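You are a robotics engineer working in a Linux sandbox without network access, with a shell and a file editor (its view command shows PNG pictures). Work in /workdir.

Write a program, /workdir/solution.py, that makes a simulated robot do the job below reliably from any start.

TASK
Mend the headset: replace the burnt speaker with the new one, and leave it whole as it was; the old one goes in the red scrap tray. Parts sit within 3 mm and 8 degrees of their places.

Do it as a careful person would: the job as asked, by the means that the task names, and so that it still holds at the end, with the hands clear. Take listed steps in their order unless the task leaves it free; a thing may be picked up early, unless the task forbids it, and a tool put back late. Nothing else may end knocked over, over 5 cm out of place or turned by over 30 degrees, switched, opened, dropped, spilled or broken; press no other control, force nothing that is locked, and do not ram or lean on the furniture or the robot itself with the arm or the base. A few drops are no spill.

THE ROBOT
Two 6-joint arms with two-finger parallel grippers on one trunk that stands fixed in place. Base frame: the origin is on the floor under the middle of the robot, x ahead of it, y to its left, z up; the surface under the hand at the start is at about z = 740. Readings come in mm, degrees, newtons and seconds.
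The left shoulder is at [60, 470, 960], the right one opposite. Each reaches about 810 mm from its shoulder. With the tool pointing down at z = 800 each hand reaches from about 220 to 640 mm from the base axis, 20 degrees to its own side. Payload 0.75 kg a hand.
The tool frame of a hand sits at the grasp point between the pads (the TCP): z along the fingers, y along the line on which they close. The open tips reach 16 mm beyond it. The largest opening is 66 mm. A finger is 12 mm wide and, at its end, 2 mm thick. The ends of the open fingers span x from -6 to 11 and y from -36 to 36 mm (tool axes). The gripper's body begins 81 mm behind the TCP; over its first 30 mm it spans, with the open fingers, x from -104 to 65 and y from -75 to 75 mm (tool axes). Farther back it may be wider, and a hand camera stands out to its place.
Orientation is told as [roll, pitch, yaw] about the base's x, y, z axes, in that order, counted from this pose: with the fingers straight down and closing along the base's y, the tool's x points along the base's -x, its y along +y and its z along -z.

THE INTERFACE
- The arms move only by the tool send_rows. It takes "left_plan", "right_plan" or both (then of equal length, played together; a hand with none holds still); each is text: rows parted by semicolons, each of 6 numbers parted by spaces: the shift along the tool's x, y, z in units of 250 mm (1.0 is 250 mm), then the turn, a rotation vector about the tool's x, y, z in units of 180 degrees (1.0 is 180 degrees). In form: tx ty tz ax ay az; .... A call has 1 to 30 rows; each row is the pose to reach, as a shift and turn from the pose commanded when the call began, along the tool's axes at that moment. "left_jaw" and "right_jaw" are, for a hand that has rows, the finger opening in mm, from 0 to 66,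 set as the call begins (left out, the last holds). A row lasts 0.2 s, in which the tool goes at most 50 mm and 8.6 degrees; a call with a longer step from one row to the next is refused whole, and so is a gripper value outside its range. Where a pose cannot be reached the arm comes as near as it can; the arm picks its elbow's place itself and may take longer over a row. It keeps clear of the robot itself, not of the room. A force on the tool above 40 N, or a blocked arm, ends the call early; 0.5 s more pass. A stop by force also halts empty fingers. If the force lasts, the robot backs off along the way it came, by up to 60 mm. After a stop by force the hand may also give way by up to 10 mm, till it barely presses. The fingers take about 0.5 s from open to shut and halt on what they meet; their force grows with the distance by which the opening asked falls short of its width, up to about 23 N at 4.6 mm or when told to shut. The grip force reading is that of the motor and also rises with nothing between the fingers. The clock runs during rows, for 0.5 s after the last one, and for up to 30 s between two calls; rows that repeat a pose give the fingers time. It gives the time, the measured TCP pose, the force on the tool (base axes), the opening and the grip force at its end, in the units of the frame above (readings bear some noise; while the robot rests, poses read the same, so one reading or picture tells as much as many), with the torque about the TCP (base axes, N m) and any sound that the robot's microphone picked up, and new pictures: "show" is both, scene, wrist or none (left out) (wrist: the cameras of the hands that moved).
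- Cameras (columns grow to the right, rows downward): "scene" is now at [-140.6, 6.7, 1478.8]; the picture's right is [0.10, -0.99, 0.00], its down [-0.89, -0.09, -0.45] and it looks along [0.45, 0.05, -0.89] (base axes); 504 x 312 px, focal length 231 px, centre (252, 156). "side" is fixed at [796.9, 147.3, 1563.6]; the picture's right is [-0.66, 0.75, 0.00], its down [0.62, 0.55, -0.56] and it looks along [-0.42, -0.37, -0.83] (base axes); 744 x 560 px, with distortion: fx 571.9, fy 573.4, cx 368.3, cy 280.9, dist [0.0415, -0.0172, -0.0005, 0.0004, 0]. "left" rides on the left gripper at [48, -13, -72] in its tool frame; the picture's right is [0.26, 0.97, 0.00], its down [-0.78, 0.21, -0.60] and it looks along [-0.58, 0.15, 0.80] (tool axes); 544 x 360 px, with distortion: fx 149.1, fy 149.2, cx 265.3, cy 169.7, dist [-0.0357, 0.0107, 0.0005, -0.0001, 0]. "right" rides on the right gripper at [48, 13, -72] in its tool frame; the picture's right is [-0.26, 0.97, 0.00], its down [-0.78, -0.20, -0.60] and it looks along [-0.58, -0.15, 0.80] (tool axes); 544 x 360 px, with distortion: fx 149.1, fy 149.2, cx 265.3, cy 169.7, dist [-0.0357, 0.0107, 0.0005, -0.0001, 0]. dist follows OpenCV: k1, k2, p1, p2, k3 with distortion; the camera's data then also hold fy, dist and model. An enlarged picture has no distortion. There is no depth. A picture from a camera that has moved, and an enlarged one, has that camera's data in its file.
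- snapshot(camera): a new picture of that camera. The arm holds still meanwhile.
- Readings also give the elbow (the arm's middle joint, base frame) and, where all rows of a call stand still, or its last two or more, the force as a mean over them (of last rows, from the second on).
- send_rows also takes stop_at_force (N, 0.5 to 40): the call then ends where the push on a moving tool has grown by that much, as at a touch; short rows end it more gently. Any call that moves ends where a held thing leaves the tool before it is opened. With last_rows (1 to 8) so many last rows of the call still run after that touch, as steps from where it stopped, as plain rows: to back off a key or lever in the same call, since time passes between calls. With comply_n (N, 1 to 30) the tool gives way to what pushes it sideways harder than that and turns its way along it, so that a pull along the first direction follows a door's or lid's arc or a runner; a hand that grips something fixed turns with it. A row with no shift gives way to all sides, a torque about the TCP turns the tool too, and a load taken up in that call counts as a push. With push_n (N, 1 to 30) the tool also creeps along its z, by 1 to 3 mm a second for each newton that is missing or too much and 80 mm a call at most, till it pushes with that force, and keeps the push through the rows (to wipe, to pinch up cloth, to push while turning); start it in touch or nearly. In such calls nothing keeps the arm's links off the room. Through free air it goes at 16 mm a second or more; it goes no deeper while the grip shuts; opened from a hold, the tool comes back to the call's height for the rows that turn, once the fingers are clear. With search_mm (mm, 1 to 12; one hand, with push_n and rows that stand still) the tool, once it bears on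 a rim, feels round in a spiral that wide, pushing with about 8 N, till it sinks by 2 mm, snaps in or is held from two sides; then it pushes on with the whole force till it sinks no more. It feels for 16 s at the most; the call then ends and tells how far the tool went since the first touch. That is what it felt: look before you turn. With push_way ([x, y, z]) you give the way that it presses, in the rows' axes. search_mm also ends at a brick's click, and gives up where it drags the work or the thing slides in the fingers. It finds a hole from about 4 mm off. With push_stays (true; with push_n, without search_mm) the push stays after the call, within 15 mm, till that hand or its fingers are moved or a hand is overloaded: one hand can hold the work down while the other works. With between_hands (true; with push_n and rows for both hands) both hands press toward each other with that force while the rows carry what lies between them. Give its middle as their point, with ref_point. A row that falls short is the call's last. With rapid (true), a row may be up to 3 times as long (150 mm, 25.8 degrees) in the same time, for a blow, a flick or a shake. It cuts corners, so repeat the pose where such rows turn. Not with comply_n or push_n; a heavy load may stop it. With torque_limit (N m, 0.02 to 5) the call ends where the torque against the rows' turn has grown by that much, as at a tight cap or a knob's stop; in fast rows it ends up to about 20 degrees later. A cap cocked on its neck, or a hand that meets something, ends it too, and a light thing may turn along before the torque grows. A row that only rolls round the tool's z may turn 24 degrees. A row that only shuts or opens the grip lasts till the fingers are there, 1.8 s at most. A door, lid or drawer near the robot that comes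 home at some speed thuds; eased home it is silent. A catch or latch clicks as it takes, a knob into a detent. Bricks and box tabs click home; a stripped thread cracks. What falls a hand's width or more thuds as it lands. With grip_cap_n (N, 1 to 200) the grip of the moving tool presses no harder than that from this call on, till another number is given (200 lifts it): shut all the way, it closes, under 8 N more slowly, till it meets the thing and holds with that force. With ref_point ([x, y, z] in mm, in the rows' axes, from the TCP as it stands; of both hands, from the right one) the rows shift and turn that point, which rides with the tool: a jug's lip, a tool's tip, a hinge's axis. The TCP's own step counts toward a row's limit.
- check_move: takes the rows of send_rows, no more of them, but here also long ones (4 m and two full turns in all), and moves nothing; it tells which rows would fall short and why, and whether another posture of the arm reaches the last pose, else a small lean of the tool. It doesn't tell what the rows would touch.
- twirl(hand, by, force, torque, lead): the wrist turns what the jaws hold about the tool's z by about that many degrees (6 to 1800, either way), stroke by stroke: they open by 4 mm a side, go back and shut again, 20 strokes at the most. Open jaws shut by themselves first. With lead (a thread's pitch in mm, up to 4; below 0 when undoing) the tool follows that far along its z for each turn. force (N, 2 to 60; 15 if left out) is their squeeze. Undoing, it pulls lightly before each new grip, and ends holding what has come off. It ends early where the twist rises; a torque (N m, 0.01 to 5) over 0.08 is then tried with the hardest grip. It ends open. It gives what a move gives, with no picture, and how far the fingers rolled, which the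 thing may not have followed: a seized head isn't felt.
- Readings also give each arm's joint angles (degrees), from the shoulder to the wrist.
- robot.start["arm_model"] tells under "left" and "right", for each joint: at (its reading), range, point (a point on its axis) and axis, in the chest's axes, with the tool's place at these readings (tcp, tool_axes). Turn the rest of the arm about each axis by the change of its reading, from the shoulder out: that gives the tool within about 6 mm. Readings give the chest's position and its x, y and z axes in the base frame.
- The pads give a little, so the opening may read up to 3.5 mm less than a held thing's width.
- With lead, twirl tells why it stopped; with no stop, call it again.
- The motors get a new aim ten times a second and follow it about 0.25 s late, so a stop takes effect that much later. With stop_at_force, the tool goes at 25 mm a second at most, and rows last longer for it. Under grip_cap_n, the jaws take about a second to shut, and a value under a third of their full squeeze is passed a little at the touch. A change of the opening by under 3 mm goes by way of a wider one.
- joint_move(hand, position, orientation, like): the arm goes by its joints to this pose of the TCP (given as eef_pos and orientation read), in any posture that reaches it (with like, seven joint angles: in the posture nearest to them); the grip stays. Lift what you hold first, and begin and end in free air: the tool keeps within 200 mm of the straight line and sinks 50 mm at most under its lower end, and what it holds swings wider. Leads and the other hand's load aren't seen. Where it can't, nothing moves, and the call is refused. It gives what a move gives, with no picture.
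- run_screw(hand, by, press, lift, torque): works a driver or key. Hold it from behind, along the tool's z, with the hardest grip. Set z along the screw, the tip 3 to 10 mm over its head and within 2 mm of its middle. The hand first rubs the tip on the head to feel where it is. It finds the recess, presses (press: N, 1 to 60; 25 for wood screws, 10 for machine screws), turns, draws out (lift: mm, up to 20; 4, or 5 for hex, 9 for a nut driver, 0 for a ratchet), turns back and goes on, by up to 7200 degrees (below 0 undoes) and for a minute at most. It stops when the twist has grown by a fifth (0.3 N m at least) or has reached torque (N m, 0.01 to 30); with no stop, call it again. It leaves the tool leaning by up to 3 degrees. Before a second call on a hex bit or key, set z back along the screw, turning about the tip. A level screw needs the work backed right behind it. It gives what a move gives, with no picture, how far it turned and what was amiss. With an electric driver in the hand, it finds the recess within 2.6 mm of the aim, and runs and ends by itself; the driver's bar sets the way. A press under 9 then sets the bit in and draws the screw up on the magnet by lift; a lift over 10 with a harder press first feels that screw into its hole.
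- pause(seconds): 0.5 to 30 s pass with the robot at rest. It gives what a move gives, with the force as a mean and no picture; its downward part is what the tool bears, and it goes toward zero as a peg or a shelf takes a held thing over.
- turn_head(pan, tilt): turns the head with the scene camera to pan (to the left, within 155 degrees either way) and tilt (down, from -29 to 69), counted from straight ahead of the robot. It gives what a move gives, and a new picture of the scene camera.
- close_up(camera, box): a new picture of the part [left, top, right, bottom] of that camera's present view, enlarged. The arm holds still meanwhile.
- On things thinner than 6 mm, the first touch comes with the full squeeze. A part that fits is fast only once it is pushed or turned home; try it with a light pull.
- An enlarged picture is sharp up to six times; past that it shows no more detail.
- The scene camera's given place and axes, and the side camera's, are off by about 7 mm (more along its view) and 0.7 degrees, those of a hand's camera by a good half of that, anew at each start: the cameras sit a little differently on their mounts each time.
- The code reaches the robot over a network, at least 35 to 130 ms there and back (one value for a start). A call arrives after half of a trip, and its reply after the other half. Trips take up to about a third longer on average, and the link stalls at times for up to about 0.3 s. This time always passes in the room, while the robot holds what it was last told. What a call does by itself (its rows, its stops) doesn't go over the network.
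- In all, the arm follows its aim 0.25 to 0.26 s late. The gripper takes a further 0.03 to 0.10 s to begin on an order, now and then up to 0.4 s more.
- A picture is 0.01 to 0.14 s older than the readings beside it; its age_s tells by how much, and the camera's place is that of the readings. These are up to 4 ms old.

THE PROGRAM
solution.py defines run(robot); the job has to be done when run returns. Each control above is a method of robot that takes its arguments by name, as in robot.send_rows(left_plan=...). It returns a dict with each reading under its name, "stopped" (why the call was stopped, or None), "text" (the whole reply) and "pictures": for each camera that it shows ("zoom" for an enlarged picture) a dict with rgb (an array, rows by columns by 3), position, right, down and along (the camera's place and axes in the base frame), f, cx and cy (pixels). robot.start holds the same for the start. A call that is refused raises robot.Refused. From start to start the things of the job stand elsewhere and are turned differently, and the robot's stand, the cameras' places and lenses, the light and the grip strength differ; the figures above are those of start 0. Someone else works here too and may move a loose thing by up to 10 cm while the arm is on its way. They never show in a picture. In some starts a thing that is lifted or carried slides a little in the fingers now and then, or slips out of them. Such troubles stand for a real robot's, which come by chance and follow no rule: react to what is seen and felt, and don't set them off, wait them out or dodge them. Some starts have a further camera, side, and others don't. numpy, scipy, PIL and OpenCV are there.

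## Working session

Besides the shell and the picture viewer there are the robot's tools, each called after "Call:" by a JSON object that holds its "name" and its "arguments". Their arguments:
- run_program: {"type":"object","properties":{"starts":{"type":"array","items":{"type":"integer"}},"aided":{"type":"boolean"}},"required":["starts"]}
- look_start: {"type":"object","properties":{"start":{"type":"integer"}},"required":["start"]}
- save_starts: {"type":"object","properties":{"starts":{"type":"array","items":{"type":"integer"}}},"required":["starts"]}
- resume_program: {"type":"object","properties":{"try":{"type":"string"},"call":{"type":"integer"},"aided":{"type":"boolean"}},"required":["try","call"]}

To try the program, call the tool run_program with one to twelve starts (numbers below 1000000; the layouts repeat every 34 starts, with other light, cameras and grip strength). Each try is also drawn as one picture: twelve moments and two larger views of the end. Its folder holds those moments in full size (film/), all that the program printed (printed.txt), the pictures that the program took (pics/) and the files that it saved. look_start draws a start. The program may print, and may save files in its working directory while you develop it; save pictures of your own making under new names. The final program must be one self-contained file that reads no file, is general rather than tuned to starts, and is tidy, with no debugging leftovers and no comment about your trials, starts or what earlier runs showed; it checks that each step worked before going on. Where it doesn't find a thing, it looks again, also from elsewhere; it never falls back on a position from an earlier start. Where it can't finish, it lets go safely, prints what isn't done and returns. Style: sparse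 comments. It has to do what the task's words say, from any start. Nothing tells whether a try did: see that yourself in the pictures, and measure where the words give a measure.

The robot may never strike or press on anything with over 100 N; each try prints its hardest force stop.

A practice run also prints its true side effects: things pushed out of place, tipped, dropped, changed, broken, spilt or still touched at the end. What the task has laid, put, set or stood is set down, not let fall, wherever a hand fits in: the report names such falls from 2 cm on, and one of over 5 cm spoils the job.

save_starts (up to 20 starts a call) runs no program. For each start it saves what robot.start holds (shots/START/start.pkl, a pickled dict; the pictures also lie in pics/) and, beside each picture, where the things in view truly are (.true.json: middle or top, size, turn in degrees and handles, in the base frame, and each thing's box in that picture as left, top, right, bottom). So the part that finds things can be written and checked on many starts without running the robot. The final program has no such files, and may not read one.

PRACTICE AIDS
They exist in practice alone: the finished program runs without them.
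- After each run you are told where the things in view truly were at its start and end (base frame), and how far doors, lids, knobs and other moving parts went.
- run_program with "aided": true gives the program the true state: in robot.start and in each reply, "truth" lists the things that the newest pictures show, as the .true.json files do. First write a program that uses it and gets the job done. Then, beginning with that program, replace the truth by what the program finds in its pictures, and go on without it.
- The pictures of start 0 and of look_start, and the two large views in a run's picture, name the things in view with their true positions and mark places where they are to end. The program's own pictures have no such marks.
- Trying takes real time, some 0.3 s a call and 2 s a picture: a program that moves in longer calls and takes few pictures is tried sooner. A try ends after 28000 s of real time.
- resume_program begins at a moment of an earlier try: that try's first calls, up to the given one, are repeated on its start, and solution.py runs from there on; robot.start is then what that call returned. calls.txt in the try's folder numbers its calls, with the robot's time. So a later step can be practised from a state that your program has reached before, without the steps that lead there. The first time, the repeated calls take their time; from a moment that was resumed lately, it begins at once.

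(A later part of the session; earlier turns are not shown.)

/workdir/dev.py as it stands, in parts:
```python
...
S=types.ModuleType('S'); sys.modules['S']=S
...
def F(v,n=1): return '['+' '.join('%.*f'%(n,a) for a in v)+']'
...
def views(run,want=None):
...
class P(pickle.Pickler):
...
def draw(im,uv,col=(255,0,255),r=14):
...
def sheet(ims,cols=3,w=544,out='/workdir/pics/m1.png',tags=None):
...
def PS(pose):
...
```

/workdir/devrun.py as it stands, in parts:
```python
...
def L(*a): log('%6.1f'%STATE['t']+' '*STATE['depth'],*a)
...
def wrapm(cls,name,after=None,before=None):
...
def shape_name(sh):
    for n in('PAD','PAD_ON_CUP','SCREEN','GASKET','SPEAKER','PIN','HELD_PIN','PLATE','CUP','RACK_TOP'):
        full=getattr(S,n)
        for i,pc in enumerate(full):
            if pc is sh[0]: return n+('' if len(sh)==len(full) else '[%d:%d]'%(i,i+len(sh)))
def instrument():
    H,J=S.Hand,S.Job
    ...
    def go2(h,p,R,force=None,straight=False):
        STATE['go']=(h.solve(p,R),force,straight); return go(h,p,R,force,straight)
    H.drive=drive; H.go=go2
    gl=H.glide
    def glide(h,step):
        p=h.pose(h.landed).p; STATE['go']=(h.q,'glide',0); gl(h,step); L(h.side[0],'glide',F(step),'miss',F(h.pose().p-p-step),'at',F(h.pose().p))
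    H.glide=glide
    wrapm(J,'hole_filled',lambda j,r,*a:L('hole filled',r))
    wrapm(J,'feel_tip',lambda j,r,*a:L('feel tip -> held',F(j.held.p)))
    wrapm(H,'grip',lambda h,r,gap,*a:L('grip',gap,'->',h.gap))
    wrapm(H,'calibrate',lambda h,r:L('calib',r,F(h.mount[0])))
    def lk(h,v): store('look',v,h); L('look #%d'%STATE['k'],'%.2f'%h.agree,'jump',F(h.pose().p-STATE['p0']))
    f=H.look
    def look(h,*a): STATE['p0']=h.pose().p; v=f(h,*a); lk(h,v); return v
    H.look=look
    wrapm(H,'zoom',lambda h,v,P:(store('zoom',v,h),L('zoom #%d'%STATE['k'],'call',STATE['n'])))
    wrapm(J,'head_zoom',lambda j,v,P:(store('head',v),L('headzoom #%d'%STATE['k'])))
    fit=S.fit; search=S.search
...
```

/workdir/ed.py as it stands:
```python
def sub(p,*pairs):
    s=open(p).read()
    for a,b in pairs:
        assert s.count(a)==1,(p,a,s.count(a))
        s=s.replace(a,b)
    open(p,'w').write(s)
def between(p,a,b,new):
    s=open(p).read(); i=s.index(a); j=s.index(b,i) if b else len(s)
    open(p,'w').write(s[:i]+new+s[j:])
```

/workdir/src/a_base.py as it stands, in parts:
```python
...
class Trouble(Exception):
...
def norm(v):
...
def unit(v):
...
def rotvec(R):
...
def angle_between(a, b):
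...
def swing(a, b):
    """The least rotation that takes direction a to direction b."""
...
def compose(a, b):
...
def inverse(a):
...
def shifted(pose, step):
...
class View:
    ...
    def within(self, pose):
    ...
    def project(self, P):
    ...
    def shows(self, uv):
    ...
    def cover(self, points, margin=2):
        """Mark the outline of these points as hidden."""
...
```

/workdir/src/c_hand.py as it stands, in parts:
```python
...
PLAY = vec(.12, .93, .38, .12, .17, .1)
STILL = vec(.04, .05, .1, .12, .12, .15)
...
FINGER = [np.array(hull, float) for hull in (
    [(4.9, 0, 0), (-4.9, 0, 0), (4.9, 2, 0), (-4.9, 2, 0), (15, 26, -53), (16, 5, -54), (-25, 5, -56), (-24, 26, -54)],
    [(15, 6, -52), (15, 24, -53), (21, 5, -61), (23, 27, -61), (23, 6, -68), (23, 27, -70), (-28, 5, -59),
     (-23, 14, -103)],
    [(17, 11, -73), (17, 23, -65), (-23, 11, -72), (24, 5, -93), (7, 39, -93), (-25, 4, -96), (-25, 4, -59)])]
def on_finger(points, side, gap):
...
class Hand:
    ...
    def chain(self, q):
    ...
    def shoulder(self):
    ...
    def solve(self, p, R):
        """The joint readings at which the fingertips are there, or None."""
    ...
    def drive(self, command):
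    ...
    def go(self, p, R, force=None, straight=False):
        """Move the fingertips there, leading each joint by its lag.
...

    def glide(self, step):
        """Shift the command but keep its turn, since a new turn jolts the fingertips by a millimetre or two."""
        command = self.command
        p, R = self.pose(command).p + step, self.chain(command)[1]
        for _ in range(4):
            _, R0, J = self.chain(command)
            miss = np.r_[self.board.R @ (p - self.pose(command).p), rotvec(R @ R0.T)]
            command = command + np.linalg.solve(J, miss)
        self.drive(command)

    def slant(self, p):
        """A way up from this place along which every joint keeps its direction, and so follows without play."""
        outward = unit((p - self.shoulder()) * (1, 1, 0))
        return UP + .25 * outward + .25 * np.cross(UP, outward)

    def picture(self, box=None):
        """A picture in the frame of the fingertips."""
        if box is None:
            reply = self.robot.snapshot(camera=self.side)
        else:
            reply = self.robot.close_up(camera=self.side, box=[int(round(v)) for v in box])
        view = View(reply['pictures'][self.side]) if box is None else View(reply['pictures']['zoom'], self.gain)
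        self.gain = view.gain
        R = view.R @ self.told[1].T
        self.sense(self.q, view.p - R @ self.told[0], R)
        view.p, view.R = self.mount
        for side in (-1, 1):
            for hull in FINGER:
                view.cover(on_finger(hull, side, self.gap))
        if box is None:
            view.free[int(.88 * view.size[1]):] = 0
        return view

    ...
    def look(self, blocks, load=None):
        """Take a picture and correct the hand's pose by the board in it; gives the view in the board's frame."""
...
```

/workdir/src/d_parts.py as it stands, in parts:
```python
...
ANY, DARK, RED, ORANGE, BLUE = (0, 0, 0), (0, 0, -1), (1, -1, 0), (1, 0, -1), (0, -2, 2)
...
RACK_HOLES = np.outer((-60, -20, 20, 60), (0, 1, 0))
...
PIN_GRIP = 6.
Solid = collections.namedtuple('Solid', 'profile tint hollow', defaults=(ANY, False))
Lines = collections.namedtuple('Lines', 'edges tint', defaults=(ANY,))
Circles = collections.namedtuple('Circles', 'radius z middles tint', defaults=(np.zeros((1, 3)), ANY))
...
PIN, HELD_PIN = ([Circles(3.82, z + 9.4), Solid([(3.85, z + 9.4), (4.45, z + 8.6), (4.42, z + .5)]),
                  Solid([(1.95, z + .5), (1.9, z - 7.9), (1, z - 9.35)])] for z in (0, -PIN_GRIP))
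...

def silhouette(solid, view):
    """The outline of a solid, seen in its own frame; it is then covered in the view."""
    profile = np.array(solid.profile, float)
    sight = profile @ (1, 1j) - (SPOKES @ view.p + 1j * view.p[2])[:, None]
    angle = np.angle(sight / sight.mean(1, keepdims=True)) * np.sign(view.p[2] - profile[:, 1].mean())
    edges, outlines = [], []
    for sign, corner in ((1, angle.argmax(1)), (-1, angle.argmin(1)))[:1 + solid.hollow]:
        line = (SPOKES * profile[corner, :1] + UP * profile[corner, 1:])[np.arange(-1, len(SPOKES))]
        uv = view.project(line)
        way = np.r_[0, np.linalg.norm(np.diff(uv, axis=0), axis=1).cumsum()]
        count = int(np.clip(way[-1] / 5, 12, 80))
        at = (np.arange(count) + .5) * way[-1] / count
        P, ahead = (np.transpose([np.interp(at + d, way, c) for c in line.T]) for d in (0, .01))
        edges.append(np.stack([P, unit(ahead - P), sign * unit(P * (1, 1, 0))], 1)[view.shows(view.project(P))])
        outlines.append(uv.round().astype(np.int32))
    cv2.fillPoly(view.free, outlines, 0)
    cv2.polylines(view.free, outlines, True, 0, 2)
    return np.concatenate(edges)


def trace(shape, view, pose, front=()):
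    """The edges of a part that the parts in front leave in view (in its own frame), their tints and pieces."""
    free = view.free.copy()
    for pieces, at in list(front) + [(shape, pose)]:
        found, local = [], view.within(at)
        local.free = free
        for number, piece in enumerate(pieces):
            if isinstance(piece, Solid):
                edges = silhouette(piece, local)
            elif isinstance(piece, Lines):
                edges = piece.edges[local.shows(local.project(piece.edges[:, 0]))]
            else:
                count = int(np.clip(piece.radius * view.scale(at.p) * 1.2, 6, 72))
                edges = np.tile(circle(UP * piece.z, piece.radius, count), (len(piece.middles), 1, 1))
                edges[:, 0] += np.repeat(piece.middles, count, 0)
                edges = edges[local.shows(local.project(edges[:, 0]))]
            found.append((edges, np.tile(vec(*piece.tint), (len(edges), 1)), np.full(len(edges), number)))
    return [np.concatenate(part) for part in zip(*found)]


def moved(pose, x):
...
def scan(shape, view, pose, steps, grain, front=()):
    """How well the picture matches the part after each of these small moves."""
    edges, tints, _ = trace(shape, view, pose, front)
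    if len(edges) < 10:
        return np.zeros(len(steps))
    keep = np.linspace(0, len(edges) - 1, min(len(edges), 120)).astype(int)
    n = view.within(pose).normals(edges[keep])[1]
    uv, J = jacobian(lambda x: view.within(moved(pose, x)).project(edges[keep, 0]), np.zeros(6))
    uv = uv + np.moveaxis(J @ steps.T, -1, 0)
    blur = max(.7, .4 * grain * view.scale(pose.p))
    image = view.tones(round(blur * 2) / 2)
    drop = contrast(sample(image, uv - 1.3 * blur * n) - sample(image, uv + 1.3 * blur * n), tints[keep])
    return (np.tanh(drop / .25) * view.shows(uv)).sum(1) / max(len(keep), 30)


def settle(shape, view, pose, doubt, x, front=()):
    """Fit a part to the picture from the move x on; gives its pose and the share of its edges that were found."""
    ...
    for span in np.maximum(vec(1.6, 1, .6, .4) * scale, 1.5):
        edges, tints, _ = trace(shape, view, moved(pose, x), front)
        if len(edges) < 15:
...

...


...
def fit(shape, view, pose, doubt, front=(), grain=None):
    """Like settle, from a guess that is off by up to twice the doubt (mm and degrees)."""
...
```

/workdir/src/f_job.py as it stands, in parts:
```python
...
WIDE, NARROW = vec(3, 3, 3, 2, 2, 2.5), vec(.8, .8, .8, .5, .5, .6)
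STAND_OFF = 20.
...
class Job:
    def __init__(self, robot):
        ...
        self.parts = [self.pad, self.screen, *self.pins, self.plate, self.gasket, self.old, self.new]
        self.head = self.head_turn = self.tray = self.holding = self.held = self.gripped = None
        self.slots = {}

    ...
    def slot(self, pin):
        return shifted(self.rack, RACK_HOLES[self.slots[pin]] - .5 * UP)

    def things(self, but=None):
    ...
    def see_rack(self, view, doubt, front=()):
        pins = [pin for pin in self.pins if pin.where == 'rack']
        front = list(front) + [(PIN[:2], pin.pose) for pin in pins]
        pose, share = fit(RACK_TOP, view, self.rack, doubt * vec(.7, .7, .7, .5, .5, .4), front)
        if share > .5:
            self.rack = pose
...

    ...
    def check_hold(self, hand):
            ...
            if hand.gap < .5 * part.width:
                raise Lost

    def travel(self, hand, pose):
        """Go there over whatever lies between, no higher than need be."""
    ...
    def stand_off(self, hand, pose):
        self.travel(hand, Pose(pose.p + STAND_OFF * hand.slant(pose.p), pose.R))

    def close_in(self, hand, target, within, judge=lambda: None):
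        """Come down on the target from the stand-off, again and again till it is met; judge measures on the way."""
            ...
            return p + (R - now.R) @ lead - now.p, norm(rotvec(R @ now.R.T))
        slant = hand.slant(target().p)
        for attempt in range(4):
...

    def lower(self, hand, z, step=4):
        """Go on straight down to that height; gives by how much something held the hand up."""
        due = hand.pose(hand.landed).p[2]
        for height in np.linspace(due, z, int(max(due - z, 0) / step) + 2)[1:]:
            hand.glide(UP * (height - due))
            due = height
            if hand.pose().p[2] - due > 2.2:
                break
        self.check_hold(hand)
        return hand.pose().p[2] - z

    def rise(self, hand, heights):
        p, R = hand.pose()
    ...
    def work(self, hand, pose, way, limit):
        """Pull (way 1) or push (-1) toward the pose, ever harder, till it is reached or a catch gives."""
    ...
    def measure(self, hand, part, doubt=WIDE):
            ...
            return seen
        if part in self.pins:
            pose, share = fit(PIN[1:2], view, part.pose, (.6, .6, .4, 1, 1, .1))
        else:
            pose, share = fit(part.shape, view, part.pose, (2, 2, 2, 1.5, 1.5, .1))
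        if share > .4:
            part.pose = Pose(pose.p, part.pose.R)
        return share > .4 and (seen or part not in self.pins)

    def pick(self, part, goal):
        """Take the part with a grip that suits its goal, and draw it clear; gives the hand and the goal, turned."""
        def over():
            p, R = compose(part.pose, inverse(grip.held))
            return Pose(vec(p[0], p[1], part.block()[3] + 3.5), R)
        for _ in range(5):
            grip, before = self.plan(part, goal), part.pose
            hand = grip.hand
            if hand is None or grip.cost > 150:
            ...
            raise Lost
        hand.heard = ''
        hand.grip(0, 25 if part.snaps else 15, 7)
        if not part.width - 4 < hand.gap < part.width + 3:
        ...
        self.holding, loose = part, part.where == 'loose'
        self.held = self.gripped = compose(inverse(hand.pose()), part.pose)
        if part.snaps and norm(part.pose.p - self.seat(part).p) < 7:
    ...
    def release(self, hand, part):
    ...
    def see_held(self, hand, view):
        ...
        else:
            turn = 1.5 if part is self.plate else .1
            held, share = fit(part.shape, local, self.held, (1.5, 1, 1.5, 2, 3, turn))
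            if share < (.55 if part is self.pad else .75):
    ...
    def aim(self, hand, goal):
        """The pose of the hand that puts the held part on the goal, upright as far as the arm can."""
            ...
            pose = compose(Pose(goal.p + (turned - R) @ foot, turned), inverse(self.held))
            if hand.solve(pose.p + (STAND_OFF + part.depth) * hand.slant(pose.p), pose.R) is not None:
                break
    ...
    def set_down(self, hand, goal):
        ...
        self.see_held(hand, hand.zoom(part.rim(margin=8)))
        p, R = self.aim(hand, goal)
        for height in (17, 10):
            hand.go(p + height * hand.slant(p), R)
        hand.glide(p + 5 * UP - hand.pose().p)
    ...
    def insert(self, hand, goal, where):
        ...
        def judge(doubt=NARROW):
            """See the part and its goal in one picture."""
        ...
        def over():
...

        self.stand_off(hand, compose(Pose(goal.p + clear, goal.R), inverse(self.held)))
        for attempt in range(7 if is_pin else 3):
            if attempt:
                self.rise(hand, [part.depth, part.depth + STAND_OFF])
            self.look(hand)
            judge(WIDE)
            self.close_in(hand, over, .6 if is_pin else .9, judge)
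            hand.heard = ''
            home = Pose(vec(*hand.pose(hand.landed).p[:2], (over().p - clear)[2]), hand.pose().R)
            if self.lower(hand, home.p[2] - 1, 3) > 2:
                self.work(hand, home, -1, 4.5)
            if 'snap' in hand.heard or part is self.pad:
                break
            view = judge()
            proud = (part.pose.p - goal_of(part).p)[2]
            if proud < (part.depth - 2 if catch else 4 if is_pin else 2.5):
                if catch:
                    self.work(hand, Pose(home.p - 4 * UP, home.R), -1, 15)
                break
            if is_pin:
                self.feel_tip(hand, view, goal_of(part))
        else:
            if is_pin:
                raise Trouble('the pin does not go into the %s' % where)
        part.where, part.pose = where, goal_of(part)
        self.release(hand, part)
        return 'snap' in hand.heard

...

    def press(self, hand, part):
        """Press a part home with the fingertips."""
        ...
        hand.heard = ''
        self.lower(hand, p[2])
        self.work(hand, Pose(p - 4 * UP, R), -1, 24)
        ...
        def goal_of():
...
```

```bash
cd /workdir && cp -r src bak/src_0445 && cat > e1.py <<'E'
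from ed import *
sub('src/d_parts.py',
("""Solid = collections.namedtuple('Solid', 'profile tint hollow', defaults=(ANY, False))""",
"""Solid = collections.namedtuple('Solid', 'profile tint hollow middle', defaults=(ANY, False, np.zeros(3)))"""),
("""def silhouette(solid, view):
    \"\"\"The outline of a solid, seen in its own frame; it is then covered in the view.\"\"\"
    profile = np.array(solid.profile, float)
""","""def pin_heads(middles):
    return [Circles(3.82, 9.4, np.reshape(middles, (-1, 3)))] + [PIN[1]._replace(middle=p) for p in middles]


def silhouette(solid, view):
    \"\"\"The outline of a solid, seen in its own frame; it is then covered in the view.\"\"\"
    profile, view = np.array(solid.profile, float), view.at(view.p - solid.middle, view.R)
"""),
("""        edges.append(np.stack([P, unit(ahead - P), sign * unit(P * (1, 1, 0))], 1)[view.shows(view.project(P))])
""","""        edge = np.stack([P + solid.middle, unit(ahead - P), sign * unit(P * (1, 1, 0))], 1)
        edges.append(edge[view.shows(view.project(P))])
"""),
("""    \"\"\"The edges of a part that the parts in front leave in view (in its own frame), their tints and pieces.\"\"\"""",
"""    \"\"\"The edges of a part that the parts in front leave in view (in its own frame), and their tints.\"\"\""""),
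("for number, piece in enumerate(pieces):","for piece in pieces:"),
("found.append((edges, np.tile(vec(*piece.tint), (len(edges), 1)), np.full(len(edges), number)))","found.append((edges, np.tile(vec(*piece.tint), (len(edges), 1))))"),
("edges, tints, _ = trace(shape, view, pose, front)","edges, tints = trace(shape, view, pose, front)"),
("edges, tints, _ = trace(shape, view, moved(pose, x), front)","edges, tints = trace(shape, view, moved(pose, x), front)"),
)
E
python3 e1.py && cat > t1.py <<'E'
from dev import *
import cv2,time
ims=[];tags=[]
for d in views('043_start5',lambda d:d['k'] in (144,145,146,47,62,77,89)):
    v=d['view']; im=(255*(v.rgb.clip(0,255)/255)**1.3).astype(np.uint8)
    f=d['fits'][0]; holes={47:[1],62:[0,1],77:[0,1,3]}.get(d['k'],range(4))
    sh=S.pin_heads(S.RACK_HOLES[list(holes)]-.5*S.UP)+S.RACK_TOP
    for off in((0,0,0),(1,3,2),(-1,-1.5,-1)):
        t=time.time();P,q=S.fit(sh,v,S.Pose(f[3].p+off,f[3].R),S.WIDE*[.7,1,.7,.5,.5,.4]); print(d['k'],PS(P),'%.2f'%q,'%.2fs'%(time.time()-t))
    e=S.trace(sh,v,P)[0]; draw(im,v.project(e[:,0]@P.R.T+P.p),(255,0,255),14)
    ims.append(im); tags.append(str(d['k']))
sheet(ims[:6],3,520,tags=tags)
E
python3 t1.py
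```

```text
47 [132.7 118.2 767.7] t[0.4 0.5] y0.3 0.78 0.14s
47 [132.7 118.2 767.8] t[0.5 0.5] y0.3 0.77 0.13s
47 [132.7 118.2 767.7] t[0.4 0.4] y0.3 0.78 0.12s
62 [131.0 118.6 769.8] t[1.6 0.7] y1.1 0.85 0.14s
62 [130.9 118.5 769.9] t[1.6 0.6] y1.2 0.85 0.05s
62 [130.9 118.5 769.9] t[1.6 0.7] y1.1 0.85 0.14s
77 [131.3 115.2 767.7] t[-0.1 0.1] y0.0 0.83 0.14s
77 [131.2 115.2 767.8] t[-0.1 0.1] y-0.0 0.82 0.13s
77 [131.3 115.2 767.7] t[-0.0 0.1] y0.0 0.81 0.14s
89 [131.6 116.8 767.3] t[0.4 0.6] y0.2 0.75 0.15s
89 [131.5 117.0 767.6] t[0.2 0.7] y0.1 0.70 0.15s
89 [131.7 116.8 767.3] t[0.4 0.6] y0.2 0.75 0.18s
144 [132.5 113.1 767.5] t[0.1 1.0] y0.0 0.75 0.18s
144 [132.5 113.2 767.6] t[0.1 1.0] y0.0 0.73 0.17s
144 [132.5 113.1 767.5] t[0.1 1.0] y0.0 0.74 0.17s
145 [131.8 113.0 766.6] t[-0.0 1.3] y-0.1 0.76 0.16s
145 [131.8 113.1 766.6] t[0.0 1.3] y-0.1 0.76 0.15s
145 [131.8 113.0 766.6] t[0.0 1.2] y-0.1 0.75 0.15s
146 [132.3 113.1 766.8] t[0.2 1.4] y0.2 0.69 0.21s
146 [132.3 113.2 766.9] t[0.2 1.4] y0.2 0.68 0.20s
146 [132.4 113.1 766.8] t[0.2 1.3] y0.2 0.68 0.15s
```

View /workdir/pics/m1.png

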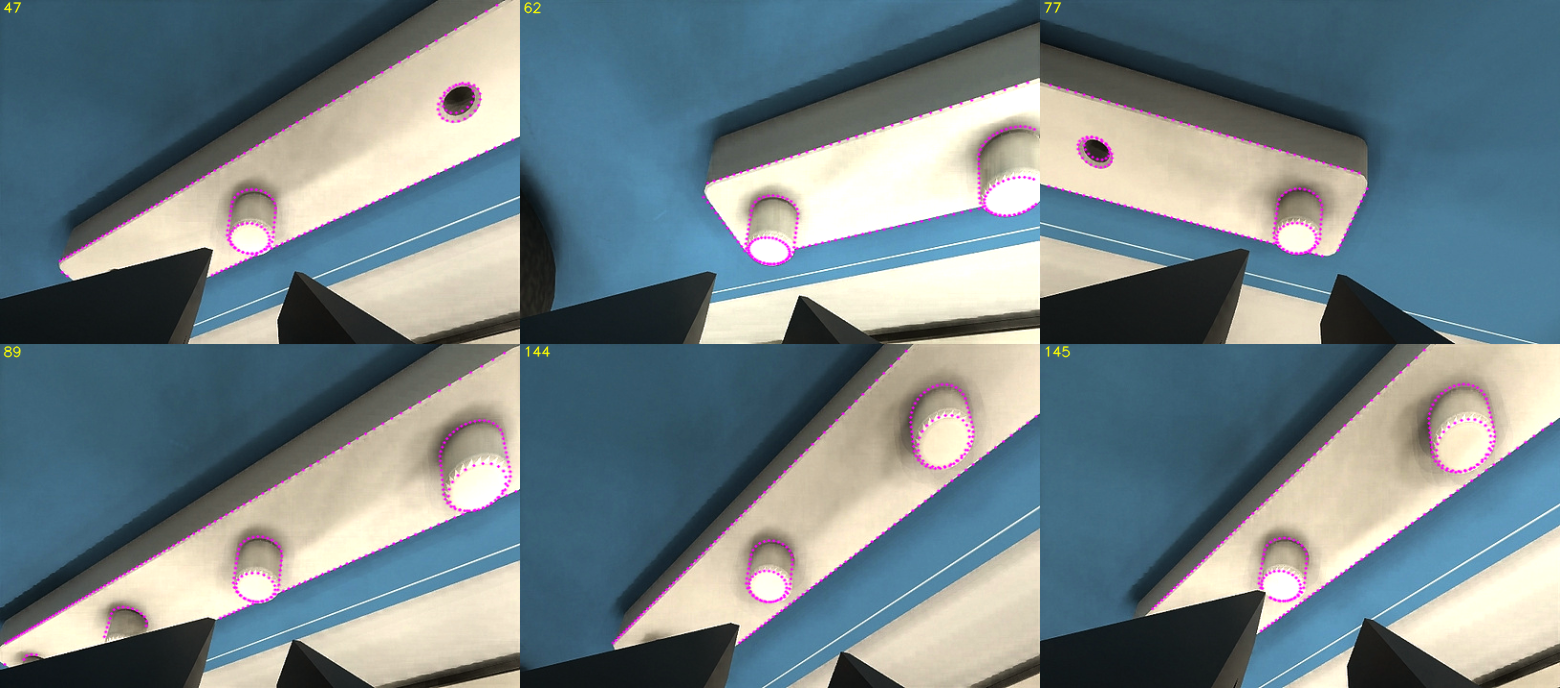

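```bash
cd /workdir && cat > t1.py <<'E'
from dev import *
V=views('043_start5',lambda d:d['k'] in (144,145,146,47,62,77,89))
for dz in(-1.5,-1,-.5,0,.5):
    o=[]
    for d in V:
        v=d['view']; f=d['fits'][0]; holes={47:[1],62:[0,1],77:[0,1,3]}.get(d['k'],range(4))
        sh=S.pin_heads(S.RACK_HOLES[list(holes)]+dz*S.UP)+S.RACK_TOP
        P,q=S.fit(sh,v,f[3],S.WIDE*[.7,1,.7,.5,.5,.4]); o.append('%.2f z%.1f t%.1f'%(q,P.p[2],S.angle_between(P.R[:,2],S.UP)))
    print(dz,' | '.join(o))
E
python3 t1.py
cat > e2.py <<'E'
from ed import *
between('src/c_hand.py',"    def glide(self, step):","    def picture(self, box=None):",'''    def glide(self, step):
        """Shift the command but keep its turn, since a new turn jolts the fingertips by a millimetre or two."""
        command = self.command
        p, R = self.pose(command).p + step, self.chain(command)[1]
        for _ in range(4):
            _, R0, J = self.chain(command)
            miss = np.r_[self.board.R @ (p - self.pose(command).p), rotvec(R @ R0.T)]
            command = command + np.linalg.solve(J, miss)
        way = np.sign(command - self.command) * (abs(command - self.command) > 1.5 * STILL)
        slack = PLAY - way * (self.command + self.sag - self.landed)
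        self.drive(command + way * slack * (slack > PLAY / 2 + .2))

    def slant(self, p, R):
        """A way up from this pose along which every joint keeps its direction, and so follows without play."""
        outward, q = unit((p - self.shoulder()) * (1, 1, 0)), self.solve(p, R)
        J = self.chain((self.q if q is None else q) + self.error[:6])[2]
        up, out = (np.linalg.solve(J, np.r_[self.board.R @ way, 0, 0, 0])[1] for way in (UP, outward))
        return UP + min(.25, .3 * abs(up / out)) * outward + .25 * np.cross(UP, outward)

''')
sub('src/f_job.py',
("STAND_OFF * hand.slant(pose.p), pose.R))\n\n    def close_in","STAND_OFF * hand.slant(*pose), pose.R))\n\n    def close_in"),
("hand.slant(target().p)","hand.slant(*target())"),
("(STAND_OFF + part.depth) * hand.slant(pose.p)","(STAND_OFF + part.depth) * hand.slant(*pose)"),
("hand.go(p + height * hand.slant(p), R)","hand.go(p + height * hand.slant(p, R), R)"),
("""        front = list(front) + [(PIN[:2], pin.pose) for pin in pins]
        pose, share = fit(RACK_TOP, view, self.rack, doubt * vec(.7, .7, .7, .5, .5, .4), front)
""","""        shape = pin_heads([RACK_HOLES[self.slots[pin]] - .5 * UP for pin in pins]) + RACK_TOP
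        pose, share = fit(shape, view, self.rack, doubt * vec(.7, 1, .7, .4, .4, .4), front)
"""),
("self.head = self.head_turn = self.tray = self.holding = self.held = self.gripped = None","self.head = self.head_turn = self.tray = self.holding = self.held = None"),
("self.held = self.gripped = compose","self.held = compose"),
)
between('src/f_job.py',"    def lower(self, hand, z, step=4):","    def rise(self, hand, heights):",'''    def lower(self, hand, z, step=4):
        """Go on straight down to that height, or till something bears a few newtons; gives what is left to go."""
        due = hand.pose(hand.landed).p[2]
        while hand.pose().p[2] - z > .8 and hand.pose().p[2] - due < 4 and 'snap' not in hand.heard:
            left = hand.pose().p[2] - z
            drop = max(left / np.ceil(left / step), 1.2)
            hand.glide(-drop * UP)
            due -= drop
        self.check_hold(hand)
        return hand.pose().p[2] - z

''')
between('src/f_job.py',"        if part in self.pins:\n            # A pin slides","        else:\n            turn = 1.5",'''        if part in self.pins:
            # A pin stays midway between the fingers, but it slides and swivels there.
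            local.free = np.ones_like(local.free)
            for hull in FINGER:
                local.cover(on_finger(hull, np.sign(local.p[1]), hand.gap), 1)
            p, R = shifted(self.held, PIN_GRIP * UP)
            x = unit(np.cross((0, 1, 0), R[:, 2]))
            grip = Pose(p * (1, 0, 1), np.c_[x, (0, 1, 0), np.cross(x, (0, 1, 0))])
            local = local.within(grip)
            held, share = fit(HELD_PIN, local, HERE, (.5, .25, 1.2, 1, 7, .1), grain=(.5, 1, .6, 90, 2, 90))
            if share < .85:
                other = fit(HELD_PIN, local, HERE, (2.5, .25, 3, 1, 14, .1), grain=(.8, 1, .8, 90, 3.5, 90))
                held, share = other if other[1] > share + .1 else (held, share)
            held = shifted(compose(grip, held), -PIN_GRIP * UP)
            held = Pose(held.p, swing(R[:, 2], held.R[:, 2]) @ R)
''')
between('src/f_job.py',"        self.stand_off(hand, compose(Pose(goal.p + clear, goal.R), inverse(self.held)))","    def press(self, hand, part):",'''        self.stand_off(hand, compose(Pose(goal.p + clear, goal.R), inverse(self.held)))
        for attempt in range(7 if is_pin else 3):
            if attempt:
                self.rise(hand, [part.depth, part.depth + STAND_OFF])
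                # A picture tells the distance from the camera least well, so later tries aim short or long.
                clear[:2] = unit(hand.pose().R[:2, 0]) * (attempt // 2 * .5 * (-1) ** attempt)
            self.look(hand)
            judge(WIDE)
            self.close_in(hand, over, .6 if is_pin else .9, judge)
            home = Pose(vec(*hand.pose(hand.landed).p[:2], (over().p - clear)[2]), hand.pose().R)
            self.lower(hand, home.p[2] - 1.5, 3)
            if 'snap' in hand.heard or part is self.pad:
                break
            judge()
            off = shifted(part.pose, -UP * part.height / 3).p - shifted(goal_of(part), -UP * part.height / 3).p
            if off[2] < (part.depth - 2 if catch else 4 if is_pin else 2.5) and norm(off[:2]) < 2.5:
                if catch:
                    self.work(hand, Pose(home.p - 4 * UP, home.R), -1, 12)
                break
        else:
            if is_pin:
                raise Trouble('the pin does not go into the %s' % where)
        part.where, part.pose = where, goal_of(part)
        self.release(hand, part)
        return 'snap' in hand.heard

''')
sub('src/f_job.py',
("""        slant = hand.slant(*target())
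""","""        slant, hand.heard = hand.slant(*target()), ''
"""),
("""            raise Lost
        hand.heard = ''
        hand.grip(0""","""            raise Lost
        hand.grip(0"""),
("""        hand.heard = ''
        self.lower(hand, p[2])""","""        self.lower(hand, p[2])"""),
("""        p, R = self.aim(hand, goal)
        for height in (17, 10):""","""        p, R = self.aim(hand, goal)
        hand.heard = ''
        for height in (17, 10):"""),
)
sub('devrun.py',("    wrapm(J,'feel_tip',lambda j,r,*a:L('feel tip -> held',F(j.held.p)))\n",""),
("            if pc is sh[0]: return n+('' if len(sh)==len(full) else '[%d:%d]'%(i,i+len(sh)))","            if pc is sh[0]: return n+('' if len(sh)==len(full) else '[%d:%d]'%(i,i+len(sh)))\n    return 'RACK_TOP'"))
E
python3 e2.py; grep -n "slant" src/*.py
```

```text
-1.5 0.73 z767.8 t0.7 | 0.58 z770.4 t2.1 | 0.75 z767.6 t0.1 | 0.63 z769.1 t2.1 | 0.71 z767.8 t1.5 | 0.68 z767.1 t1.8 | 0.64 z766.9 t1.5
-1 0.75 z768.0 t0.9 | 0.64 z770.1 t2.0 | 0.73 z767.5 t0.1 | 0.65 z767.6 t0.8 | 0.72 z767.7 t1.2 | 0.71 z767.0 t1.7 | 0.73 z766.5 t1.0
-0.5 0.78 z767.7 t0.6 | 0.85 z769.8 t1.7 | 0.83 z767.7 t0.1 | 0.75 z767.3 t0.7 | 0.75 z767.5 t1.0 | 0.76 z766.6 t1.3 | 0.69 z766.8 t1.4
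0 0.82 z767.3 t0.2 | 0.87 z768.4 t0.8 | 0.82 z767.3 t0.2 | 0.80 z766.7 t0.2 | 0.78 z767.0 t0.5 | 0.82 z766.2 t0.9 | 0.79 z766.3 t1.2
0.5 0.81 z766.8 t0.4 | 0.86 z766.9 t0.6 | 0.72 z767.2 t0.3 | 0.72 z766.3 t0.7 | 0.80 z766.5 t0.5 | 0.83 z765.5 t0.4 | 0.77 z765.8 t0.5
src/c_hand.py:171:    def slant(self, p, R):
src/e_plan.py:83:    slant = np.degrees(np.arccos(-R[..., 2, 2].clip(-1, 1)))
src/e_plan.py:84:    cost = cost / 2 + crowding(part, p, R, blocks) + ((slant - 25).clip(0) / 8) ** 2 + (8 * R[..., 2, 1]) ** 2
src/f_job.py:263:        self.travel(hand, Pose(pose.p + STAND_OFF * hand.slant(*pose), pose.R))
src/f_job.py:271:        slant, hand.heard = hand.slant(*target()), ''
src/f_job.py:274:            if norm((step + STAND_OFF * slant) * (1, 1, .5)) > 2 or turn > 1:
src/f_job.py:275:                hand.go(target().p + STAND_OFF * slant, target().R)
src/f_job.py:276:            hand.go(target().p + 11 * slant, target().R)
src/f_job.py:281:                hand.glide(miss()[0] + height * slant)
src/f_job.py:431:            if hand.solve(pose.p + (STAND_OFF + part.depth) * hand.slant(*pose), pose.R) is not None:
src/f_job.py:443:            hand.go(p + height * hand.slant(p, R), R)
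```

```bash
cd /workdir && cat > e3.py <<'E'
from ed import *
sub('src/f_job.py',("RACK_HOLES[self.slots[pin]] - .5 * UP)\n","RACK_HOLES[self.slots[pin]])\n"),
("pin_heads([RACK_HOLES[self.slots[pin]] - .5 * UP for pin in pins])","pin_heads(RACK_HOLES[[self.slots[pin] for pin in pins]])"))
sub('src/d_parts.py',("Circles(3.82, 9.4, np.reshape(middles, (-1, 3)))","Circles(3.82, 9.4, middles)"))
E
python3 e3.py; python3 - <<'E'
from dev import *
d=views('043_start5',lambda d:d['k']==43)[0]
print(S.fit(S.pin_heads(S.RACK_HOLES[[]])+S.RACK_TOP,d['view'],d['fits'][1][3],S.WIDE))
E
```

```text
(Pose(p=array([132.7 , 118.18, 767.29]), R=array([[ 1.  , -0.  ,  0.01],
       [ 0.  ,  1.  , -0.01],
       [-0.01,  0.01,  1.  ]])), np.float64(0.8806584362139918))
```

Call:
{"name": "run_program", "arguments": {"starts": [2,5,8,0,11,12], "aided": true}}

```text
start 2: the program ran to its end; ended at 808 s after 984 calls; force stops 0; side effects: none; picture: runs/044_start2/film.png
truly, at the start (base frame, mm): new speaker middle [324.0, -85.0, 758.0], turned -99.0 degrees; red dust screen middle [423.0, 20.0, 777.0], turned -90.0 degrees; black ear pad middle [423.0, 20.0, 780.0], turned -90.0 degrees; scrap top [312.0, -232.0, 755.0], turned -158.0 degrees; red scrap tray middle [312.0, -232.0, 760.0], turned -158.0 degrees; black headset middle [482.0, -49.0, 772.0], turned -90.0 degrees; blue project board middle [452.0, 2.0, 765.0], turned -90.0 degrees
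truly, at the end (base frame, mm): new speaker middle [424.0, 21.0, 770.0], turned -100.0 degrees; blue speaker plate middle [424.0, 21.0, 775.0], turned -91.0 degrees; white pin middle [447.0, -3.0, 772.0], turned -84.0 degrees; white pin middle [448.0, 44.0, 771.0], turned -98.0 degrees; white pin middle [400.0, -2.0, 770.0], turned -10.0 degrees; red dust screen middle [424.0, 21.0, 779.0], turned -91.0 degrees; black ear pad middle [424.0, 21.0, 782.0], turned -93.0 degrees; burnt speaker middle [316.0, -230.0, 762.0], turned -89.0 degrees; scrap top [313.0, -232.0, 755.0], turned -158.0 degrees; red scrap tray middle [313.0, -232.0, 760.0], turned -158.0 degrees; blue t-shirt middle [619.0, 464.0, 773.0]; green t-shirt middle [619.0, -472.0, 773.0]; cream basket middle [632.0, 470.0, 770.0], turned -90.0 degrees; yellow basket middle [632.0, -466.0, 770.0], turned -90.0 degrees; black headset middle [482.0, -49.0, 774.0], turned -91.0 degrees

start 5: the program ran to its end; ended at 546 s after 617 calls; force stops 0; side effects: none; picture: runs/044_start5/film.png
truly, at the start (base frame, mm): new speaker middle [393.0, -309.0, 749.0], turned 56.0 degrees; red dust screen middle [423.0, 20.0, 777.0], turned -90.0 degrees; black ear pad middle [423.0, 20.0, 780.0], turned -90.0 degrees; scrap top [487.0, -238.0, 755.0], turned -90.0 degrees; blue project board middle [452.0, 2.0, 765.0], turned -90.0 degrees; black headset middle [482.0, -49.0, 772.0], turned -90.0 degrees; red scrap tray middle [487.0, -238.0, 760.0], turned -90.0 degrees; headset leaflet middle [734.0, -15.0, 873.0], turned -92.0 degrees
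truly, at the end (base frame, mm): new speaker middle [393.0, -310.0, 749.0], turned 56.0 degrees; blue speaker plate middle [424.0, 21.0, 775.0], turned -91.0 degrees; white pin middle [331.0, 55.0, 755.0], turned -133.0 degrees; red dust screen middle [463.0, 122.0, 755.0], turned -92.0 degrees; black ear pad middle [364.0, 122.0, 764.0], turned -90.0 degrees; scrap top [487.0, -238.0, 755.0], turned -90.0 degrees; red scrap tray middle [487.0, -238.0, 760.0], turned -90.0 degrees; green t-shirt middle [620.0, -472.0, 773.0]; blue t-shirt middle [619.0, 464.0, 773.0]; yellow basket middle [632.0, -466.0, 770.0], turned -90.0 degrees; cream basket middle [632.0, 470.0, 770.0], turned -90.0 degrees; black headset middle [482.0, -49.0, 773.0], turned -91.0 degrees
Stopped: the pin does not go into the rack. Not done: pull the pins; take off the plate; take off the gasket; put the burnt speaker in the tray; fit the new speaker; fit the gasket; fit the plate; fit the pin; fit the pin; fit the pin; fit the pin; fit the dust screen; fit the ear pad.

start 8: the program ran to its end; ended at 1014 s after 1088 calls; force stops 0; side effects: none; picture: runs/044_start8/film.png
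truly, at the start (base frame, mm): new speaker middle [289.0, -124.0, 758.0], turned 32.0 degrees; red dust screen middle [373.0, -30.0, 777.0], turned -90.0 degrees; black ear pad middle [373.0, -30.0, 780.0], turned -90.0 degrees; scrap top [437.0, -288.0, 755.0], turned -90.0 degrees; blue project board middle [402.0, -48.0, 765.0], turned -90.0 degrees; black headset middle [432.0, -99.0, 772.0], turned -90.0 degrees; red scrap tray middle [437.0, -288.0, 760.0], turned -90.0 degrees; headset leaflet middle [683.0, 35.0, 873.0], turned -94.0 degrees
truly, at the end (base frame, mm): new speaker middle [375.0, -29.0, 770.0], turned 18.0 degrees; orange gasket middle [367.0, -27.0, 776.0], turned -168.0 degrees; blue speaker plate middle [369.0, -26.0, 784.0], turned -148.0 degrees; white pin middle [508.0, 67.0, 762.0], turned -83.0 degrees; white pin middle [507.0, 107.0, 762.0], turned -38.0 degrees; white pin middle [508.0, 147.0, 762.0], turned -88.0 degrees; red dust screen middle [451.0, -97.0, 755.0], turned -92.0 degrees; black ear pad middle [313.0, -266.0, 764.0], turned -88.0 degrees; burnt speaker middle [440.0, -290.0, 762.0], turned -92.0 degrees; scrap top [438.0, -288.0, 755.0], turned -90.0 degrees; red scrap tray middle [438.0, -288.0, 760.0], turned -90.0 degrees; blue t-shirt middle [569.0, 414.0, 773.0]; green t-shirt middle [569.0, -522.0, 773.0]; cream basket middle [582.0, 420.0, 770.0], turned -90.0 degrees; yellow basket middle [582.0, -516.0, 770.0], turned -90.0 degrees; black headset middle [432.0, -99.0, 774.0], turned -91.0 degrees
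Stopped: the right arm cannot reach [ -4.   1. 793.]. Not done: fit the plate; fit the pin; fit the pin; fit the pin; fit the pin; fit the dust screen; fit the ear pad.

start 0: the program ran to its end; ended at 359 s after 424 calls; force stops 0; side effects: none; picture: runs/044_start0/film.png
truly, at the start (base frame, mm): new speaker middle [298.0, -28.0, 753.0], turned -30.0 degrees; red dust screen middle [423.0, -80.0, 777.0], turned -90.0 degrees; black ear pad middle [423.0, -80.0, 780.0], turned -90.0 degrees; scrap top [477.0, -321.0, 755.0], turned -6.0 degrees; blue project board middle [452.0, -98.0, 765.0], turned -90.0 degrees; black headset middle [482.0, -149.0, 772.0], turned -90.0 degrees; red scrap tray middle [477.0, -321.0, 760.0], turned -6.0 degrees; headset leaflet middle [744.0, -74.0, 873.0], turned -85.0 degrees
truly, at the end (base frame, mm): new speaker middle [297.0, -28.0, 752.0], turned -30.0 degrees; blue speaker plate middle [424.0, -79.0, 775.0], turned -91.0 degrees; white pin middle [447.0, -103.0, 771.0], turned -91.0 degrees; white pin middle [443.0, 65.0, 755.0], turned -3.0 degrees; white pin middle [400.0, -102.0, 771.0], turned -91.0 degrees; red dust screen middle [502.0, -147.0, 755.0], turned -88.0 degrees; black ear pad middle [363.0, 22.0, 764.0], turned -90.0 degrees; scrap top [477.0, -321.0, 755.0], turned -6.0 degrees; red scrap tray middle [477.0, -321.0, 760.0], turned -6.0 degrees; black headset middle [482.0, -149.0, 773.0], turned -91.0 degrees; blue t-shirt middle [619.0, 364.0, 773.0]; green t-shirt middle [619.0, -572.0, 773.0]; cream basket middle [632.0, 370.0, 770.0], turned -90.0 degrees; yellow basket middle [632.0, -566.0, 770.0], turned -90.0 degrees; blue project board middle [452.0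, -98.0, 765.0], turned -90.0 degrees
Stopped: the pin does not go into the rack. Not done: pull the pins; take off the plate; take off the gasket; put the burnt speaker in the tray; fit the new speaker; fit the gasket; fit the plate; fit the pin; fit the pin; fit the pin; fit the pin; fit the dust screen; fit the ear pad.

start 11: the program ran to its end; ended at 714 s after 821 calls; force stops 0; side effects: none; picture: runs/044_start11/film.png
truly, at the start (base frame, mm): new speaker middle [321.0, -246.0, 758.0], turned -162.0 degrees; red dust screen middle [423.0, -30.0, 777.0], turned -90.0 degrees; black ear pad middle [423.0, -30.0, 780.0], turned -90.0 degrees; scrap top [389.0, -359.0, 753.0], turned -14.0 degrees; red scrap tray middle [389.0, -360.0, 758.0], turned -14.0 degrees; green t-shirt middle [619.0, -522.0, 773.0]; blue project board middle [452.0, -48.0, 765.0], turned -90.0 degrees; yellow basket middle [632.0, -516.0, 770.0], turned -90.0 degrees; black headset middle [482.0, -99.0, 772.0], turned -90.0 degrees
truly, at the end (base frame, mm): new speaker middle [424.0, -30.0, 770.0], turned -163.0 degrees; orange gasket middle [424.0, -30.0, 775.0], turned -93.0 degrees; blue speaker plate middle [424.0, -31.0, 775.0], turned -92.0 degrees; white pin middle [477.0, -60.0, 755.0], turned -112.0 degrees; red dust screen middle [502.0, -96.0, 755.0], turned -89.0 degrees; black ear pad middle [505.0, -254.0, 764.0], turned -90.0 degrees; burnt speaker middle [401.0, -354.0, 761.0], turned -86.0 degrees; scrap top [390.0, -359.0, 753.0], turned -12.0 degrees; blue project board middle [452.0, -48.0, 765.0], turned -90.0 degrees; black headset middle [482.0, -99.0, 774.0], turned -91.0 degrees; red scrap tray middle [390.0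, -360.0, 758.0], turned -12.0 degrees; headset leaflet middle [805.0, -65.0, 873.0], turned -107.0 degrees; green t-shirt middle [619.0, -522.0, 773.0]; yellow basket middle [632.0, -516.0, 770.0], turned -90.0 degrees
Stopped: the left arm cannot reach [ 27.  24. 801.]. Not done: fit the pin; fit the pin; fit the pin; fit the pin; fit the dust screen; fit the ear pad.
line 210, in withdraw
    hand.go(vec(p[0], p[1], 850), R, straight=True)
    ~~~~~~~^^^^^^^^^^^^^^^^^^^^^^^^^^^^^^^^^^^^^^^^
  File "/workdir/devrun.py", line 66, in go2
    STATE['go']=(h.solve(p,R),force,straight); return go(h,p,R,force,straight)
                                                      ~~^^^^^^^^^^^^^^^^^^^^^^
  File "/workdir/devrun.py", line 43, in g
    try: r=f(self,*a,**k)
           ~^^^^^^^^^^^^^
  File "/workdir/src/c_hand.py", line 145, in go
    raise Trouble('the %s arm cannot reach %s' % (self.side, p.round()))
S.Trouble: the left arm cannot reach [ 28.  25. 850.]

start 12: the program ran to its end; ended at 920 s after 1054 calls; force stops 1, the hardest at 41 N; side effects: none; picture: runs/044_start12/film.png
truly, at the start (base frame, mm): new speaker middle [281.0, -114.0, 747.0], turned 9.0 degrees; red dust screen middle [423.0, 20.0, 777.0], turned -90.0 degrees; black ear pad middle [423.0, 20.0, 780.0], turned -90.0 degrees; scrap top [465.0, -235.0, 755.0], turned 160.0 degrees; red scrap tray middle [465.0, -235.0, 760.0], turned 160.0 degrees; black headset middle [482.0, -49.0, 772.0], turned -90.0 degrees; blue project board middle [452.0, 2.0, 765.0], turned -90.0 degrees
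truly, at the end (base frame, mm): new speaker middle [424.0, 22.0, 770.0], turned 6.0 degrees; blue speaker plate middle [424.0, 21.0, 775.0], turned -91.0 degrees; white pin middle [447.0, -2.0, 772.0], turned -80.0 degrees; white pin middle [448.0, 44.0, 772.0], turned -88.0 degrees; white pin middle [401.0, 45.0, 771.0], turned -110.0 degrees; white pin middle [400.0, -2.0, 771.0], turned 5.0 degrees; red dust screen middle [424.0, 21.0, 779.0], turned -94.0 degrees; black ear pad middle [424.0, 21.0, 782.0], turned -92.0 degrees; burnt speaker middle [467.0, -233.0, 762.0], turned -90.0 degrees; scrap top [465.0, -235.0, 755.0], turned 160.0 degrees; red scrap tray middle [465.0, -235.0, 760.0], turned 160.0 degrees; green t-shirt middle [619.0, -472.0, 773.0]; blue t-shirt middle [619.0, 464.0, 773.0]; yellow basket middle [632.0, -466.0, 770.0], turned -90.0 degrees; cream basket middle [632.0, 470.0, 770.0], turned -90.0 degrees; black headset middle [482.0, -49.0, 774.0], turned -91.0 degrees
```

```bash
cd /workdir; cat > ev.sh <<'E'
#!/bin/bash
# ev.sh RUN : events only
for d in runs/$1*; do echo "## $d"; grep -n -E "CARRY|!!|raised|SEATED False|PRESS|LOCATE|REFUSED|END" $d/dev.txt | sed -E 's/ +/ /g; s/stopped \((left|right) hand\)//; s/; the commanded.*//; s/=== CARRY/\n/; s/ call [0-9]+//; s/heard: //; s/^([0-9]+): ?([0-9]+)\.[0-9]/\1@\2/' | cut -c1-70 | tr '\n' '|' | sed -E 's/\|[0-9]+@[0-9]+ \|/\n/g; s/\[|\]//g'; echo; done
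E
chmod +x ev.sh; ./ev.sh 044
```

```text
## runs/044_start0
5@5 LOCATE 'new speaker'
 ear pad|46@38 !! pop
 dust screen|97@67 !! pop
 pin|175@115 !! pop
 pin|342@198 !! pop|703@331 raised Trouble the pin does not go into the rack|704@331 raised Trouble the pin does not go into the rack|711@340 REFUSED joint_move it found no way there; nothing moved|713@342 REFUSED joint_move it found no way there; nothing moved|720@342 REFUSED joint_move it found no way there; nothing moved|722@344 REFUSED joint_move it found no way there; nothing moved|724@345 REFUSED joint_move it found no way there; nothing moved|726@346 REFUSED joint_move it found no way there; nothing moved|728@347 REFUSED joint_move it found no way there; nothing moved|738@352 raised Lost |742:END real 678 s, calls 424|
## runs/044_start11
5@5 LOCATE 'new speaker'
 ear pad|45@37 !! pop
 dust screen|99@72 !! pop
 pin|183@130 !! : the held thing left the tool|185@130 raised Lost |186@130 raised Lost |252@159 raised Lost |316@197 !! pop
 pin|424@250 !! pop
 pin|515@295 !! pop
 pin|843@432 !! pop
 plate
 gasket
 burnt speaker
 new speaker
 gasket
 plate
 pin|1321@710 raised Trouble the left arm cannot reach  27. 24. 801.|1322@710 raised Trouble the left arm cannot reach  27. 24. 801.|1323@710 raised Trouble the left arm cannot reach  27. 24. 801.|1327@712 raised Trouble the left arm cannot reach -40. -65. 783.|1329@714 raised Trouble the left arm cannot reach  28. 25. 850.|1356:END real 1249 s, calls 821|
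## runs/044_start12
5@4 LOCATE 'new speaker'
 ear pad|44@36 !! pop|47@37 !! snap|52@40 !! pop
 dust screen|103@72 !! pop
 pin|169@116 !! pop
 pin|284@168 !! pop|407@218 LOCATE 'pin'|481@262 REFUSED joint_move it found no way there; nothing moved
 pin|700@353 !! pop
 pin|831@416 !! pop
 plate
 gasket|982@510 !! : the force on the tool passed its limit at 41 N (the readi
 burnt speaker
 new speaker
 gasket
 plate
 pin|1342@714 !! snap
 pin|1419@752 !! snap
 pin|1521@796 !! snap
 pin|1602@836 !! snap
 dust screen|1655@866 !! snap
 ear pad|1713@901 PRESS 'ear pad'|1726@911 !! snap|1736:END real 1599 s, calls 1054|
## runs/044_start2
5@5 LOCATE 'new speaker'
 ear pad|43@36 !! pop
 dust screen|95@67 !! pop
 pin|174@114 !! pop
 pin|307@172 !! pop
 pin|442@230 !! pop
 pin|538@277 raised Lost |580@304 !! pop
 plate
 gasket
 burnt speaker
 new speaker
 gasket
 plate
 pin|1172@611 !! snap
 pin|1262@652 !! snap
 pin|1366@696 !! snap
 pin|1456@736 !! snap
 dust screen|1518@767 !! snap
 ear pad|1577@800 !! snap|1586:END real 1461 s, calls 984|
## runs/044_start5
5@5 LOCATE 'new speaker'
 ear pad|51@45 !! pop
 dust screen|107@83 !! pop
 pin|175@132 !! pop
 pin|382@229 !! pop
 pin|541@305 !! pop
 pin|650@359 raised Lost |651@359 raised Lost |695@390 !! pop|998@525 raised Trouble the pin does not go into the rack|999@525 raised Trouble the pin does not go into the rack|1029:END real 993 s, calls 617|
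## runs/044_start8
5@5 LOCATE 'new speaker'
 ear pad|43@39 !! pop
 dust screen|98@75 !! pop
 pin|188@140 !! pop
 pin|354@213 !! pop
 pin|445@261 !! pop
 pin|579@328 !! pop
 plate
 gasket
 burnt speaker|852@485 raised Lost |855@488 LOCATE 'burnt speaker'
 new speaker
 gasket|976@559 raised Lost |979@562 LOCATE 'gasket'
 plate|1212@677 SEATED False 0.5 -0.0 776.8 t0.2 0.1 y-1.5 TRUE 2 2 775|1361@753 SEATED False -2.9 -3.2 775.9 t-6.4 3.2 y-3.8 TRUE -1 0 7|1555@847 SEATED False 0.2 -0.5 776.7 t0.7 -0.1 y-0.7 TRUE 1 0 775|1769@936 SEATED False 0.1 -0.9 772.1 t-3.8 5.4 y5.7 TRUE 1 -1 783|1908@1006 raised Trouble the right arm cannot reach  -4. 1. 793.|1909@1006 raised Trouble the right arm cannot reach  -4. 1. 793.|1910@1006 raised Trouble the right arm cannot reach  -4. 1. 793.|1914@1008 raised Trouble the right arm cannot reach  17. 111. 775.|1918:END real 1914 s, calls 1088|
```

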